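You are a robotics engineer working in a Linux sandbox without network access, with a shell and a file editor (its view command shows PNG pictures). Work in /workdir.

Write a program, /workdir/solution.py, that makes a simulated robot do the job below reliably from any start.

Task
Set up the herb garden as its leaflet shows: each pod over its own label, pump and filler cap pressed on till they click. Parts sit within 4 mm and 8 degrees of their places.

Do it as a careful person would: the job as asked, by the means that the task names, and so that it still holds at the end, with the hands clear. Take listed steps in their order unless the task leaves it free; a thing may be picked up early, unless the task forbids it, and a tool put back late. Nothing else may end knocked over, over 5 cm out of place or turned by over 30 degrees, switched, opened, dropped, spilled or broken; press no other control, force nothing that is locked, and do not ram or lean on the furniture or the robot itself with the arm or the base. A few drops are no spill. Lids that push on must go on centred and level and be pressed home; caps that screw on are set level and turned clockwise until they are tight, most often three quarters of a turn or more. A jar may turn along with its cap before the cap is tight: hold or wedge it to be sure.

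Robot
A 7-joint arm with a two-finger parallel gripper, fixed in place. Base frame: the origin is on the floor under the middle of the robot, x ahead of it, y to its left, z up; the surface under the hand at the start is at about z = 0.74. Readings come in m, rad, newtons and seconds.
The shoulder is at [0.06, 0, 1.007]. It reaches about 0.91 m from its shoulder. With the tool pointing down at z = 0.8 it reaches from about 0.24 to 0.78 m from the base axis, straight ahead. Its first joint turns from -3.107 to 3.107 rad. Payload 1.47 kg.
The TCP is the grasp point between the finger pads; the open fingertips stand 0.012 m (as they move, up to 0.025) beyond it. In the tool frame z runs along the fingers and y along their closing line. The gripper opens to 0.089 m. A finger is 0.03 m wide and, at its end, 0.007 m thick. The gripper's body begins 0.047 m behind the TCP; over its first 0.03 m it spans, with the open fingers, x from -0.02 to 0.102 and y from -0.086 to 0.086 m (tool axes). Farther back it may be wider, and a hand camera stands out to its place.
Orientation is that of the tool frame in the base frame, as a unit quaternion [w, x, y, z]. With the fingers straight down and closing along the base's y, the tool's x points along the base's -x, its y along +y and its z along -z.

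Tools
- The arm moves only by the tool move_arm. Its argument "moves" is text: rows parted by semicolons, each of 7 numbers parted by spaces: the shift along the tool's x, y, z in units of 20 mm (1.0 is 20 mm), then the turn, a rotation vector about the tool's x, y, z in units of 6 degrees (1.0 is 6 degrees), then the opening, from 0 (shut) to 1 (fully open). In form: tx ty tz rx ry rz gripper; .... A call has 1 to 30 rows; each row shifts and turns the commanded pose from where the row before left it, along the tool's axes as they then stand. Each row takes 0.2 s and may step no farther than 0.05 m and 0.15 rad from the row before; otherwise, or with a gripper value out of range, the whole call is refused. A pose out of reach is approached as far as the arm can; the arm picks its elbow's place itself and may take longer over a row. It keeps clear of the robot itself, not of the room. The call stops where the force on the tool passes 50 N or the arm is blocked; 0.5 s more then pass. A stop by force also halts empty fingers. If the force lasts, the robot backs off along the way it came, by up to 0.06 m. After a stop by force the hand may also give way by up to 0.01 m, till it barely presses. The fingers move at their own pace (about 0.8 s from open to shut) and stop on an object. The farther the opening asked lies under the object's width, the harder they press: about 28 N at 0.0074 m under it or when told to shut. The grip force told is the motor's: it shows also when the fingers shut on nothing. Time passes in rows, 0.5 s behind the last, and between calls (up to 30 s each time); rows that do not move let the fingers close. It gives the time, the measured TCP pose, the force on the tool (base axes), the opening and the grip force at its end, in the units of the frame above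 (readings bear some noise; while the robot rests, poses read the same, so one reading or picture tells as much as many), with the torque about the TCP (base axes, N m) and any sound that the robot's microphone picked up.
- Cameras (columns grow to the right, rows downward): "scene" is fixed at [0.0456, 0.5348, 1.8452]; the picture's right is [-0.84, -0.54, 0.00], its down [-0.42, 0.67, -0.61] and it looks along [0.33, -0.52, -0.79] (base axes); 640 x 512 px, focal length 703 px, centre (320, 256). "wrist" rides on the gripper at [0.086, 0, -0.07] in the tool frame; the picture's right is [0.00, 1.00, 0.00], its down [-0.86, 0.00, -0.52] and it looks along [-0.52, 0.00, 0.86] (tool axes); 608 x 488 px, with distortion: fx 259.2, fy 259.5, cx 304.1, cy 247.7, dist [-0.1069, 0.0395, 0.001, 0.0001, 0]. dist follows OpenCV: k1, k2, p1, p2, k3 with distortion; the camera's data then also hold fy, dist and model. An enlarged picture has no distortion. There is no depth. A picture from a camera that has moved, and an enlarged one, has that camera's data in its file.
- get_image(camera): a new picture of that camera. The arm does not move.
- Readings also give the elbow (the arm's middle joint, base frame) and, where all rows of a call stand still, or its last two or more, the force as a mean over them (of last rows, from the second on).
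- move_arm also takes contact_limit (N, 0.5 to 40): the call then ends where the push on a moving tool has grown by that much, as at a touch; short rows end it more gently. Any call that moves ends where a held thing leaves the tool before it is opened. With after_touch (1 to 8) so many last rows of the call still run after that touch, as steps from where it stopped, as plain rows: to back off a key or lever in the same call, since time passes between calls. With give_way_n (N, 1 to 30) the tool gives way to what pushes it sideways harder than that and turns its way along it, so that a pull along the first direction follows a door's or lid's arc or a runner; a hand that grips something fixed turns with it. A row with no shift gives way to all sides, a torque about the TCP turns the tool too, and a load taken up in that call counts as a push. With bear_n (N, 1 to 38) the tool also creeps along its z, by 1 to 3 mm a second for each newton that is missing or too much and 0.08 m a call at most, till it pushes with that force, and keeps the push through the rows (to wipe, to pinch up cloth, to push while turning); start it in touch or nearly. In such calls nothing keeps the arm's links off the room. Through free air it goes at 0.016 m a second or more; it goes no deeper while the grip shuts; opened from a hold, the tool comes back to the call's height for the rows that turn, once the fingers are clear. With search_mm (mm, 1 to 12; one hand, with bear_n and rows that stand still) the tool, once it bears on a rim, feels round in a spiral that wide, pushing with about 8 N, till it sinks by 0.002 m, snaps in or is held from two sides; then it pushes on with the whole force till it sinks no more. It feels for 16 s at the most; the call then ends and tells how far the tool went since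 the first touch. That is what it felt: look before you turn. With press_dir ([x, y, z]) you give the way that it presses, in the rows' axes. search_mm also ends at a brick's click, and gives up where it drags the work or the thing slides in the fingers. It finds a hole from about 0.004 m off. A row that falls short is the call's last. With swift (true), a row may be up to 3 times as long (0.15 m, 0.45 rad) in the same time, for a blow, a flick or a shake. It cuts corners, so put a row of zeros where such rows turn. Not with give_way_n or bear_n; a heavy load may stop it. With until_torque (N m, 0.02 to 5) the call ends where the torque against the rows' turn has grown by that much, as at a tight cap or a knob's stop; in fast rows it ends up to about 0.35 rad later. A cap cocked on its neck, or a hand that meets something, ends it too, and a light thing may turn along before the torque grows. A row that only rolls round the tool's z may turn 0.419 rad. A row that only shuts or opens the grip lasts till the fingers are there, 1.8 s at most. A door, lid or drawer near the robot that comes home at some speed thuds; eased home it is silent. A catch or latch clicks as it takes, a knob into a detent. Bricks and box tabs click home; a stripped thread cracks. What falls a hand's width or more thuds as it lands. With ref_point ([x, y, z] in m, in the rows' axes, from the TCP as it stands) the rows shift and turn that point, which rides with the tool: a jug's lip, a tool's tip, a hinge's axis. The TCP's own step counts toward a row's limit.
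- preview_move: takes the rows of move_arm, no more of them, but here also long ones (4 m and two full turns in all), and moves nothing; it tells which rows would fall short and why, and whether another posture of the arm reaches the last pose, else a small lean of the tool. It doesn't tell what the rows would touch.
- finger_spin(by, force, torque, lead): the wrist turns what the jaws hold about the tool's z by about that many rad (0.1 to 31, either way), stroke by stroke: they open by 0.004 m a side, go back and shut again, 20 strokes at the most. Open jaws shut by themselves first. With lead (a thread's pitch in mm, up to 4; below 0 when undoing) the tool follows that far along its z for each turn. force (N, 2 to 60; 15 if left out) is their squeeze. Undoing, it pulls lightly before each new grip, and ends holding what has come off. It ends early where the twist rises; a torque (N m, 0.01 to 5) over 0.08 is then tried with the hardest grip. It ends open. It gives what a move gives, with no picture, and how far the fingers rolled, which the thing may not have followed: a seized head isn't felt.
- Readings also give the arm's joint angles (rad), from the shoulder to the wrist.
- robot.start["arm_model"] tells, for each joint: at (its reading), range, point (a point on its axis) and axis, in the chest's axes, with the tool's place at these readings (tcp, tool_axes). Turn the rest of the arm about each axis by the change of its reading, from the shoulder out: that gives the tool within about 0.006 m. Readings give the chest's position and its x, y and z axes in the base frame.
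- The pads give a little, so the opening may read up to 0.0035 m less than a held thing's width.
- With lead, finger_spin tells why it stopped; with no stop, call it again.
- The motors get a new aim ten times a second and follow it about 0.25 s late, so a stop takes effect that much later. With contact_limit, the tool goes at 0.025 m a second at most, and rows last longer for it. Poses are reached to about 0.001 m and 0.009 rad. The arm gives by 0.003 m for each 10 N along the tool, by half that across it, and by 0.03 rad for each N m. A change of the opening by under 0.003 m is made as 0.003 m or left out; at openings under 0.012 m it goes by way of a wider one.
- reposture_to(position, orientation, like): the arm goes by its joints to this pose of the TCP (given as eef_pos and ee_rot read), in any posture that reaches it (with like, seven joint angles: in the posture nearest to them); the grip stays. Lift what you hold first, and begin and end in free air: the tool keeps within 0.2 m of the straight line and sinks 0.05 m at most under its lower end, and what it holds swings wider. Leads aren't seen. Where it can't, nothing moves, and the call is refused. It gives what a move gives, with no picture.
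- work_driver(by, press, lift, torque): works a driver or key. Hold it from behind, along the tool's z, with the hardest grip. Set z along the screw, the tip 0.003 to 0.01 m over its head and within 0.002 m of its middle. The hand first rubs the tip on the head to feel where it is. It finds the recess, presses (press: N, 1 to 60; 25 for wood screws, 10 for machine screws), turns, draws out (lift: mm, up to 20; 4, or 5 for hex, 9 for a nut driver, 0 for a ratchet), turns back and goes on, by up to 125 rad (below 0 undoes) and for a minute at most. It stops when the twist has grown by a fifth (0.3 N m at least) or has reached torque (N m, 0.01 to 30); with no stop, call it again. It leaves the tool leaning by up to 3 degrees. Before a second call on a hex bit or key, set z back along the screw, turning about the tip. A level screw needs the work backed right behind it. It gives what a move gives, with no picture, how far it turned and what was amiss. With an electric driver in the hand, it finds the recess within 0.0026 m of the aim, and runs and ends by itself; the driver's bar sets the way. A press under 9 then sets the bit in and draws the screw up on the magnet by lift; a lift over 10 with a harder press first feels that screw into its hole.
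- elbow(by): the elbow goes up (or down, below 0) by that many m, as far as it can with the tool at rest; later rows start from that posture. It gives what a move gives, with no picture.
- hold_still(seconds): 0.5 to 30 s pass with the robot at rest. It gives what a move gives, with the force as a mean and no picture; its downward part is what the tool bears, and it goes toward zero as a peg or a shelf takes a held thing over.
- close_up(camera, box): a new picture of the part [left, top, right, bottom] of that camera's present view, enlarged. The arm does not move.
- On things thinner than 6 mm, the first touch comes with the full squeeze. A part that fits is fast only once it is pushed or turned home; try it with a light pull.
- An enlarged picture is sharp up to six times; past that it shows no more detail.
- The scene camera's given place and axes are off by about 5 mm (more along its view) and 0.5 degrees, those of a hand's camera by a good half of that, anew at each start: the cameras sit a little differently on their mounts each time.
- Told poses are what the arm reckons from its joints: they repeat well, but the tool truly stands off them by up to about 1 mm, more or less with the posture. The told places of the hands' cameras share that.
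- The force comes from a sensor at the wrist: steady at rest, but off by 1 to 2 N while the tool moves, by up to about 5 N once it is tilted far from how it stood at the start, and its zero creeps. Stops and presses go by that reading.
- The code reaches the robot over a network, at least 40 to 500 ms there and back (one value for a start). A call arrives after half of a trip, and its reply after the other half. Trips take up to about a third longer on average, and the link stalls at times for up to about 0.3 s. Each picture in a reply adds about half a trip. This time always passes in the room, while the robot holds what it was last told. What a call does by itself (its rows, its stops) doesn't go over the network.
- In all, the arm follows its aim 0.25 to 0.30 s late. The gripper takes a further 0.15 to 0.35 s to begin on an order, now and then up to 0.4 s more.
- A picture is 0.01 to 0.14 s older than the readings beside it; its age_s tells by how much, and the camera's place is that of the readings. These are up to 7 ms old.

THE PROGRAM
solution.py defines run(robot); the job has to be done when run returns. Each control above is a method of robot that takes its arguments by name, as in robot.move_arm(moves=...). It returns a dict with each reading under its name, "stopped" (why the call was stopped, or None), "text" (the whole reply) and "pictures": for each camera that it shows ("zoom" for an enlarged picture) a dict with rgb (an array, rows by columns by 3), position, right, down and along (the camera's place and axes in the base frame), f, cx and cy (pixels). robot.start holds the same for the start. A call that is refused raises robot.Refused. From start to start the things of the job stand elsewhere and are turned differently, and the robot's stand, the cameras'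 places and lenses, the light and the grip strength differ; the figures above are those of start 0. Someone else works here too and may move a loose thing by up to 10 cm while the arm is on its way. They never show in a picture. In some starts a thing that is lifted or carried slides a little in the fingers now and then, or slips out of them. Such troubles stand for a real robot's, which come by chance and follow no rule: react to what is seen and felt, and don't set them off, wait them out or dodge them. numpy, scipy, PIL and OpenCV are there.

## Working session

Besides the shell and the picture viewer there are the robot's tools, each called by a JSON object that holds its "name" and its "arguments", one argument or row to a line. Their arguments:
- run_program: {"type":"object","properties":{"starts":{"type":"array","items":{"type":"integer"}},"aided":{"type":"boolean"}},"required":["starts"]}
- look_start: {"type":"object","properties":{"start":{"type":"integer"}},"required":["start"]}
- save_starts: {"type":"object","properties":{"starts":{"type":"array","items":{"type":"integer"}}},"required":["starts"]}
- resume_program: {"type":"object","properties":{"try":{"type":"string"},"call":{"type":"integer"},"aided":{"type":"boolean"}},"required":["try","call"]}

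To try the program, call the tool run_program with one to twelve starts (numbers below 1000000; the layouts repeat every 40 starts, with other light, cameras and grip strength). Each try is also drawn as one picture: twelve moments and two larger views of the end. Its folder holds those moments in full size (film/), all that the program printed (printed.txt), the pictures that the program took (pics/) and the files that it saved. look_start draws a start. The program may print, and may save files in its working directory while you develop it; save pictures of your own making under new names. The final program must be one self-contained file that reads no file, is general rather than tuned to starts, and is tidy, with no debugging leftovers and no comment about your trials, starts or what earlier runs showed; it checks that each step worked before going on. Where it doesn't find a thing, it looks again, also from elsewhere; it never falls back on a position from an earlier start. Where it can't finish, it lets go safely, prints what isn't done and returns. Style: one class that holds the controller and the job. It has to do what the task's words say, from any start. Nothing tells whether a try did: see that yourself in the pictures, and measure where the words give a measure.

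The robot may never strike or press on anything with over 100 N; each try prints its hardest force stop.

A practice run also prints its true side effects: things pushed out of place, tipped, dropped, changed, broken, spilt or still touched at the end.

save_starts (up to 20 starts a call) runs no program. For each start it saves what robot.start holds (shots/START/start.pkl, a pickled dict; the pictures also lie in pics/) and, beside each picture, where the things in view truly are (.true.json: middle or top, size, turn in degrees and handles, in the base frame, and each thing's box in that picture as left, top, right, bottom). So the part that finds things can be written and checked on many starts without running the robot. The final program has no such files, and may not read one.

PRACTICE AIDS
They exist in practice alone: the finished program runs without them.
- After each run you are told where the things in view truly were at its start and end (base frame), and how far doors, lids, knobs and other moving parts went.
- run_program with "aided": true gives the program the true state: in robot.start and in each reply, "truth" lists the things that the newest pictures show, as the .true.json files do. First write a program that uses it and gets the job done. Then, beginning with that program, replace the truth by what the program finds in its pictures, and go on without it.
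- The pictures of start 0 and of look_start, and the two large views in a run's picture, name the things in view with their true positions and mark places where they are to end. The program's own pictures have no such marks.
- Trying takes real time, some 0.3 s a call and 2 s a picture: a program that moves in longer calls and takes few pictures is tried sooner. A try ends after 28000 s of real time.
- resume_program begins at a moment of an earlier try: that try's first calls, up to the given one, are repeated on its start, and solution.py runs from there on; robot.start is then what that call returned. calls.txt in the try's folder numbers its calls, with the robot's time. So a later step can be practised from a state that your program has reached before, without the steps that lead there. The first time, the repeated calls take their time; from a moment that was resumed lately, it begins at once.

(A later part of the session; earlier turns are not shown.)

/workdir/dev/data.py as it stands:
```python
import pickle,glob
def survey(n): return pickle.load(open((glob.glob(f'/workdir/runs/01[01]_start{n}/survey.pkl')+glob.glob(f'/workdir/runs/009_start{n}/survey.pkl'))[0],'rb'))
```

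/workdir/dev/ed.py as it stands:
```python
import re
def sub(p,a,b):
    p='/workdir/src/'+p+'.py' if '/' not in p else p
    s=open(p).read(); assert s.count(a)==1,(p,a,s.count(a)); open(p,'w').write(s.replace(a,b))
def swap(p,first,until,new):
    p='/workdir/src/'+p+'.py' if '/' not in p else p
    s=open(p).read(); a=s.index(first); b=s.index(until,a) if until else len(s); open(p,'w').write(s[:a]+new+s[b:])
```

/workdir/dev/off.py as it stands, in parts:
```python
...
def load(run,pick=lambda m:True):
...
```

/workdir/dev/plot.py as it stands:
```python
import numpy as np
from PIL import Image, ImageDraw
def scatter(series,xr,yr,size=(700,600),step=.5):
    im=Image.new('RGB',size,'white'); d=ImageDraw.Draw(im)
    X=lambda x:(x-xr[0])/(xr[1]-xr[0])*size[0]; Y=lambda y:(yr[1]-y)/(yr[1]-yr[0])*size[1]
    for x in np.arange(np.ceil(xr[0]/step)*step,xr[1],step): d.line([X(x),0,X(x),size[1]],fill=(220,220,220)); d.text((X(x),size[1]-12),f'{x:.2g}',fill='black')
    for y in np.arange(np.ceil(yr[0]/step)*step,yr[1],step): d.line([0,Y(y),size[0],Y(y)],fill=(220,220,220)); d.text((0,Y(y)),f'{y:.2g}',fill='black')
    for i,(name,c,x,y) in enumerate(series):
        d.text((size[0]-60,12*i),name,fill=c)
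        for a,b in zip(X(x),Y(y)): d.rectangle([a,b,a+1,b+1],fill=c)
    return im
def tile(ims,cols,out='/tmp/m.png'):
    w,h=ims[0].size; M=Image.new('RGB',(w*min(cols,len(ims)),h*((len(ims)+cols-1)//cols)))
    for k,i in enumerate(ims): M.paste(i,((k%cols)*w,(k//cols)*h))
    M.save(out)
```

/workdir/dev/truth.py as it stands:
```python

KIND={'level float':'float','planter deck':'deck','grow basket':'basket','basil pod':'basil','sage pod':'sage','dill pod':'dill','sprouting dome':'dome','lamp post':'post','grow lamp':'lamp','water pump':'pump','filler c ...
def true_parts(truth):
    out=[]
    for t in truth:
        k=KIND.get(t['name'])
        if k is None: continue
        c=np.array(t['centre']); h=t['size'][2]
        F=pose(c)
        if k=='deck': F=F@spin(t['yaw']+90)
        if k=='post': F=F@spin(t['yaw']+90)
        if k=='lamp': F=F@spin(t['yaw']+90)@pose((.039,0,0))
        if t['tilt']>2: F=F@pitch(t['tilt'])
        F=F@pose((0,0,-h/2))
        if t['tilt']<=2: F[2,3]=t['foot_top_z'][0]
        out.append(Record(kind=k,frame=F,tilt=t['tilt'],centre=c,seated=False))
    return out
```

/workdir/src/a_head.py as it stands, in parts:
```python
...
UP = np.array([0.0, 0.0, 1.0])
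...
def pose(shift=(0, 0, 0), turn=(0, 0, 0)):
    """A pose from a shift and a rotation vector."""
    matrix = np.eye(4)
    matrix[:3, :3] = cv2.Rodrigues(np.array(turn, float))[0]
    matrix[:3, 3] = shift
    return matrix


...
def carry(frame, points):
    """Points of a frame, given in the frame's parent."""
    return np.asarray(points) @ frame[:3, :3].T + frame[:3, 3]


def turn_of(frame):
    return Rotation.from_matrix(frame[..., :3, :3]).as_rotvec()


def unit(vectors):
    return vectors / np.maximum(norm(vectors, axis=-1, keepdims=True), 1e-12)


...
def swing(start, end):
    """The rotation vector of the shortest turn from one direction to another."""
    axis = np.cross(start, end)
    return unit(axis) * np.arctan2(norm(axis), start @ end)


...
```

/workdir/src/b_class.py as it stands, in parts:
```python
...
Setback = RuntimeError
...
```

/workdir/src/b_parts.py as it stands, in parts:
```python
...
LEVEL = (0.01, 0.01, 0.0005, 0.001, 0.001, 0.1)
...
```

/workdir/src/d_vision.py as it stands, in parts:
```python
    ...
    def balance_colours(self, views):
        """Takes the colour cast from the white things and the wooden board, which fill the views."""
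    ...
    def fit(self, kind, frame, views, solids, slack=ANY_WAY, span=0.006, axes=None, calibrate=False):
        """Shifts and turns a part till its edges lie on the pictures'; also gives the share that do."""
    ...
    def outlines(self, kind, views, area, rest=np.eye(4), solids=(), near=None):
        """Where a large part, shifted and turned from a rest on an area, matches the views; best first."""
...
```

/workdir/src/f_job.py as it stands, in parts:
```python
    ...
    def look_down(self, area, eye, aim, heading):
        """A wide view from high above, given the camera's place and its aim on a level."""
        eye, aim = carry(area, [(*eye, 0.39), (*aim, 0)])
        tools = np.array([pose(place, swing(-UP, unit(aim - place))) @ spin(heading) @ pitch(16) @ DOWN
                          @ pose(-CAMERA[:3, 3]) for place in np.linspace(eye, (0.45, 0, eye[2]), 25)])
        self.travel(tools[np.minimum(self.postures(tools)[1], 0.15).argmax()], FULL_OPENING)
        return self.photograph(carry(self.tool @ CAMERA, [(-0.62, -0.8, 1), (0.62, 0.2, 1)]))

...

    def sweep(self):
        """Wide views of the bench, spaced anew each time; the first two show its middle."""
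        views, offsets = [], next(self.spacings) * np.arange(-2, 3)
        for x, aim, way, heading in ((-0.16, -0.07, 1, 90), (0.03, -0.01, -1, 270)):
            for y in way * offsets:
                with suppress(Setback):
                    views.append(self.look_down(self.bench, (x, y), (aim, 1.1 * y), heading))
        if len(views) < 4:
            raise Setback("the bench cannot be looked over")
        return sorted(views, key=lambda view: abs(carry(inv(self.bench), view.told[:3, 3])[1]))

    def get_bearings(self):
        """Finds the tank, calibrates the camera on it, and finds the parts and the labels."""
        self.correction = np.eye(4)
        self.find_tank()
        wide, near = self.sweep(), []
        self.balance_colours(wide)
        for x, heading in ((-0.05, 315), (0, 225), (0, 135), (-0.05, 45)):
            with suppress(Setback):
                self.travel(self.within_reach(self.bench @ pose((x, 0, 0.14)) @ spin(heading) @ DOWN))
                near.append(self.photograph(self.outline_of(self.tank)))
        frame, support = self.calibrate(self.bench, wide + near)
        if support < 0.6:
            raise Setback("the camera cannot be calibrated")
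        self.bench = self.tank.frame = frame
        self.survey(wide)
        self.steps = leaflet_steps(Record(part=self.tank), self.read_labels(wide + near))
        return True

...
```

View /tmp/m.png

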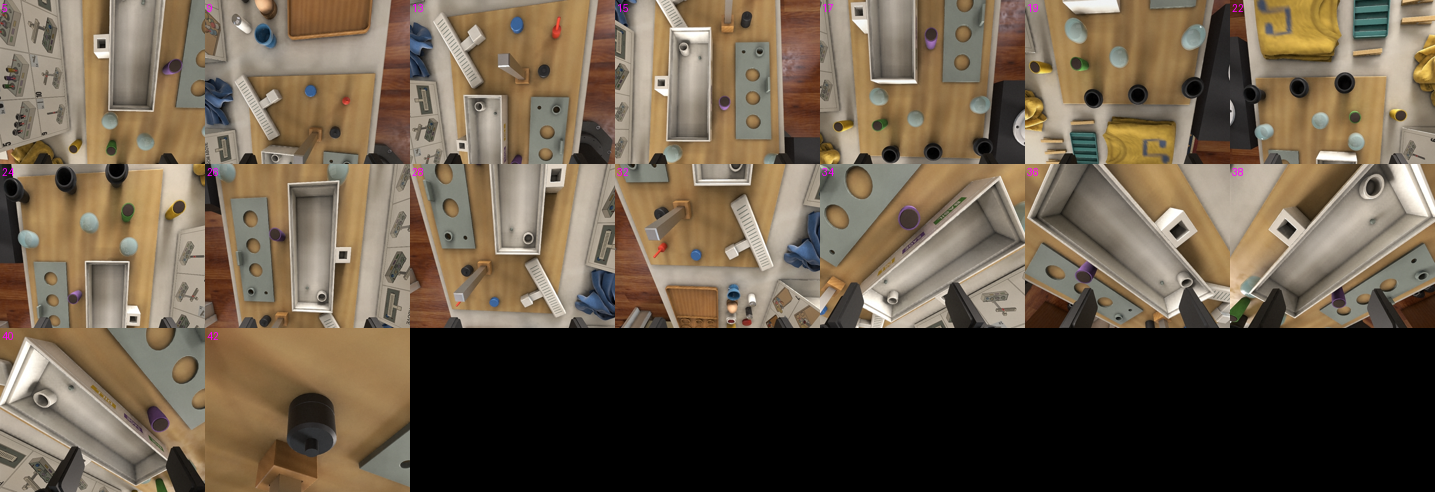

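```bash
cd /workdir; grep -h "^calib" runs/0{18,24,25,34}_*/log.txt | awk '{print $2}' | sort | tr '\n' ' '; cat > /tmp/t53.py <<'E'
exec(open('/workdir/dev/off.py').read())
def calviews(run):
    j,V=load(run,lambda m:m['tag'].startswith('get_bearings'))
    wide=[v for v in V if 'sweep' in v.m['tag']][-10:]; near=[v for v in V if v.m['call']>wide[-1].m['call']]
    B=wide[0].m['bench']; j.bench=j.tank.frame=B; j.correction=np.eye(4)
    wide=sorted(wide,key=lambda view: abs(carry(inv(B), view.told[:3, 3])[1])); j.balance_colours(wide)
    T=[t['centre'] for v in V for t in v.m['truth'] if t['name']=='planter tank'][0]
    return j,B,wide+near,np.array(T)-(.0175,0,.03)
if __name__=='__main__':
  for run in sys.argv[1:]:
    j,B,V,T=calviews(run); e=lambda F:((F[:3,3]-T)*1e3).round(1)
    first,second=(j.outlines('tank',[v],B)[0] for v in V[:2]); print(run,'bench',e(B),[v.m['call'] for v in V[:2]],e(first),e(second),np.degrees([turn_of(first)[2],turn_of(second)[2]]).round(1))
    tank = pose((second - first)[:3, 3] / 2) @ first
    rays = unit(carry(inv(V[0].told), [carry(frame, 0.06 * UP) for frame in (first, tank)]))
    j.correction = j.correction @ pose(turn=swing(*rays))
    for used, span in ((V[:2], 0.004), (V, 0.004), (V, 0.002),(V,.006),(V,.002)):
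        tank, s = j.fit("tank", tank, used, [], LEVEL, span, calibrate=True); print('  ',round(s,2),e(tank),(j.correction[:3,3]*1e3).round(1),np.degrees(turn_of(j.correction)).round(2))
E
python3 /tmp/t53.py 034_start61 034_start62 034_start63
```

```text
0.6 0.64 0.91 0.91 0.91 0.91 0.91 0.92 0.92 0.92 0.92 0.92 0.92 0.92 0.92 0.92 0.93 0.93 0.93 0.93 0.93 0.93 0.93 0.93 0.93 0.93 0.93 0.93 0.93 0.93 0.94 0.94 0.94 0.94 0.94 0.94 0.96 0.96 0.97 0.97 0.98 0.99 034_start61 bench [-5.5 -2.   0. ] [28, 30] [6.5 2.  0. ] [6.5 4.  0. ] [0. 0.]
   0.95 [5.4 3.7 0.1] [ 0.6 -0.7  5.4] [ 0.12  0.06 -0.11]
   0.64 [ 5.2  1.1 -0.4] [4.9 1.1 6.3] [ 0.03 -0.67 -0.3 ]
   0.64 [ 5.3  1.  -0.7] [5.3 0.9 6.6] [ 0.01 -0.72 -0.31]
   0.64 [ 5.3  1.  -0.9] [5.3 0.8 6.8] [-0.   -0.72 -0.31]
   0.64 [ 5.2  1.  -1. ] [5.3 0.7 6.9] [-0.01 -0.72 -0.31]
034_start62 bench [-3.5  2.   0. ] [26, 28] [ 2.5 -2.   0. ] [ 4.5 -2.   0. ] [0. 0.]
   0.96 [ 4.1 -1.7  0.1] [ 0.1 -0.7  1.4] [-0.13  0.18  0.04]
   0.58 [ 5.   0.9 -0.1] [ 5.9 -2.4  0.4] [-0.03 -0.59 -0.26]
   0.6 [ 5.4  1.  -0. ] [ 7.1 -2.5  0.6] [-0.02 -0.73 -0.3 ]
   0.6 [5.4 1.  0.1] [ 7.3 -2.5  0.6] [-0.03 -0.77 -0.3 ]
   0.61 [5.4 1.  0.1] [ 7.6 -2.6  0.7] [-0.03 -0.79 -0.31]
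034_start63 bench [4.5 2.  0. ] [8, 21] [4.5 2.  0. ] [-1.5  0.   0. ] [0. 0.]
   0.93 [1.1 1.  0. ] [-0.1 -0.6  1.5] [-0.02  0.41  0.16]
   0.93 [0.9 1.  0.1] [ 0.4 -1.8  1.7] [-0.18  0.33  0.11]
   0.93 [0.9 1.  0.1] [ 0.4 -1.8  1.6] [-0.18  0.32  0.11]
   0.93 [0.9 1.  0.2] [ 0.4 -1.8  1.6] [-0.18  0.32  0.11]
   0.93 [0.9 1.  0.2] [ 0.4 -1.8  1.6] [-0.18  0.32  0.11]
```

```bash
cd /workdir; python3 - <<'E'
exec(open('dev/ed.py').read())
swap('f_job','    def sweep(self):','    def get_bearings','''    def sweep(self):
        """Wide views of the bench, spaced anew each time; the first two face each other over the tank."""
        rows, offsets = ([], []), next(self.spacings) * np.arange(-2, 3)
        for row, (x, aim, way, heading) in zip(rows, ((-0.16, -0.07, 1, 90), (0.03, -0.01, -1, 270))):
            for y in way * offsets:
                with suppress(Setback):
                    row.append(self.look_down(self.bench, (x, y), (aim, 1.1 * y), heading))
            row.sort(key=lambda view: abs(carry(inv(self.bench), view.told[:3, 3])[1]))
        if min(map(len, rows)) < 2:
            raise Setback("the bench cannot be looked over")
        return rows[0][:1] + rows[1] + rows[0][1:]

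''')
sub('f_job','''        if support < 0.6:
            raise Setback("the camera''','''        if support < 0.8:
            raise Setback("the camera''')
E
sed -n '/== post/,$p' runs/034_start60/log.txt | grep -v "elbow\|leaflet\|find lamp" | cut -c1-150 | head -60; python3 - <<'E'
import pickle
D=pickle.load(open('/workdir/runs/034_start60/meta.pkl','rb'))['meta']; last=None
for m in D:
    T=[(t['centre'],t['yaw'],t['tilt']) for t in m['truth'] if 'post' in t['name']]
    if T and T!=last and m['call']>380: print(m['call'],T,m['tag'].split('/')[-1]); last=T
E
```

```text
== post call 402 sim 1024s real 1522s cpu 217s
  inspect post ['q0.84 s0.84'] e[ 0.1  0.2 -0.4] t0.1/0 yaw-0.2 call 406
  plan 0.0 (0.0, 0)
  took s 0.92 w 0.0179 20.0 call 411
      stop: stopped in row 5: the held thing left the tool; the commanded pose is  [0.8, 0.3, 0.3] call 412 ['insert']
  !!SETBACK the arm did not get there (stopped in row 5: the held thing left the tool; the commanded pose is now the measured one) call 412
  find post q0.73 e[-0.6  0.3 -0.8] t97.5/98 yaw0.9
  inspect post ['q0.79 s0.90'] e[-1.1  0.1  0.3] t98.1/98 yaw3.1 call 442
  plan 4.6 (2.84, 7)
  took s 0.73 w 0.0179 19.1 call 450
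  grip s 0.57 e[-0.5  0.   3.4] t4.7/2 yaw0.2 vs plan [0.4 0.  1.5] [-0.   4.5  0.1]
  owner s 0.43 e[-0.1  0.  -0.4] t0.1/0 yaw-0.1
  down to 38.4 F [ 1.2  0.  -0.4]
  down to 38.3 F [1.4 0.  0.2]
  grip s 0.5 e[-0.9  0.1  5.2] t0.9/3 yaw-0.1 vs plan [0.4 0.1 2.2] [ 0.   5.2 -0.2]
  owner s 0.31 e[-0.1  0.  -0.4] t0.1/0 yaw-0.1
  down to 38.5 F [ 1.   0.2 -0.2]
  down to 38.2 F [ 1.1 -0.3 -0.1]
  grip s 0.57 e[-0.9  0.2  6.2] t0.5/4 yaw-0.7 vs plan [ 0.5 -0.   2.4] [ 0.1  4.7 -0.4]
  owner s 0.44 e[-0.1  0.  -0.4] t0.1/0 yaw-0.1
  down to 38.3 F [1.1 0.4 0. ]
  down to 38.2 F [ 1.  -0.2  0.2]
  grip s 0.54 e[-1.4 -0.1  4.3] t1.2/4 yaw-0.0 vs plan [0.6 0.3 1.4] [ 0.1  3.5 -0.4]
  owner s 0.47 e[-0.1  0.  -0.4] t0.1/0 yaw-0.1
  down to 37.9 F [ 0.8  0.1 -0.7]
  down to 37.7 F [ 1.   0.5 -0.1]
  grip s 0.58 e[-1.6  0.1  5.8] t0.4/3 yaw0.2 vs plan [0.5 0.1 2.7] [ 0.1  3.2 -0.5]
  owner s 0.36 e[-0.1  0.  -0.4] t0.1/0 yaw-0.1
  down to 38.3 F [ 1.   0.1 -0.6]
  down to 37.6 F [ 0.9  0.  -0.1]
  grip s 0.74 e[ 11.5  -0.1 -22.7] t26.1/3 yaw0.1 vs plan [-0.6  0.2  5.2] [  0.1 -23.   -0.2]
  owner s 0.17 e[-0.1  0.  -0.4] t0.1/0 yaw-0.1
      stop: stopped in row 17: the arm was blocked (hand on something outside); th [1.4, 0.3, -1.3] call 505 ['straight']
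  down to 7.8 F [ 1.4  0.3 -1.3]
      stop: stopped in row 3: the arm was blocked (hand on something outside); the [1.5, 0.5, -0.7] call 507 ['straight']
  !!SETBACK the post is not where it was call 511
  find post q0.71 e[-0.1  1.7 -0. ] t62.6/63 yaw0.1
  inspect post ['q0.72 s0.88'] e[-0.1  0.6 -0.6] t62.9/63 yaw1.2 call 540
  plan 0.8 (0.0, 63)
  took s 0.9 w 0.0179 20.4 call 549
      stop: stopped in row 5: the held thing left the tool; the commanded pose is  [1.1, 0.0, -0.4] call 550 ['insert']
  !!SETBACK the arm did not get there (stopped in row 5: the held thing left the tool; the commanded pose is now the measured one) call 550
  find post q0.57 e[ 157.9 -198.6  -12.4] t86.8/63 yaw33.1
  !!SETBACK the post is not where it was call 581
  find post q0.67 e[ 119.5 -340.1   80.8] t36.3/90 yaw7.1
  !!SETBACK the post is not where it was call 612
  find post q0.56 e[ 115.1 -314.4   -6.3] t90.8/90 yaw1.2
  !!SETBACK the post is not where it was call 643
  find post q0.62 e[-185.7 -589.5   -2.8] t91.3/90 yaw3.2
  inspect post ['q0.59 s0.68'] e[-185.6 -590.6   -3. ] t90.8/90 yaw-8.0 call 674
  plan inf False
  detour inf False
  detour inf False
  !!SETBACK the hand cannot get at the post call 674
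  find post q0.68 e[-272.3 -657.8    9.7] t87.0/90 yaw-11.5
  !!SETBACK the post is not where it was call 702
  find post q0.53 e[-402.3 -643.3   89.2] t22.1/90 yaw-30.8
  !!SETBACK the post is not where it was call 731
  find post q0.73 e[-520.7 -520.3    7.4] t85.0/90 yaw-38.8
  !!SETBACK the post is not where it was call 762
384 [([0.508, -0.32, 0.843], -90.0, 0)] insert
416 [([0.599, -0.322, 0.77], -91.0, 98)] sweep
453 [([0.681, -0.124, 0.927], -180.0, 2)] insert
460 [([0.681, -0.116, 0.928], -180.0, 3)] insert
471 [([0.681, -0.114, 0.927], -179.0, 4)] insert
482 [([0.681, -0.113, 0.928], -180.0, 4)] insert
491 [([0.68, -0.115, 0.929], -180.0, 3)] insert
499 [([0.681, -0.114, 0.928], -180.0, 3)] insert
509 [([0.69, -0.178, 0.798], 179.0, 63)] inspect
555 [([0.766, -0.093, 0.749], 16.0, 90)] sweep
```

```bash
cd /workdir && ls && wc -l src/* && cat dev/build.sh
```

```text
__pycache__
dev
pics
runs
shots
solution.py
src
start0
  240 src/a_head.py
   19 src/b_class.py
  200 src/b_parts.py
  185 src/c_motion.py
  316 src/d_vision.py
  120 src/e_plan.py
  321 src/f_job.py
 1401 total
#!/bin/bash
# usage: dev/build.sh [hook]  -> solution.py
cd /workdir
cat src/a_head.py src/b_parts.py src/b_class.py src/c_motion.py src/d_vision.py src/e_plan.py src/f_job.py > solution.py
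if [ -n "$1" ]; then cat dev/hook_$1.py >> solution.py; fi
python3 -m py_compile solution.py && wc -l solution.py
```

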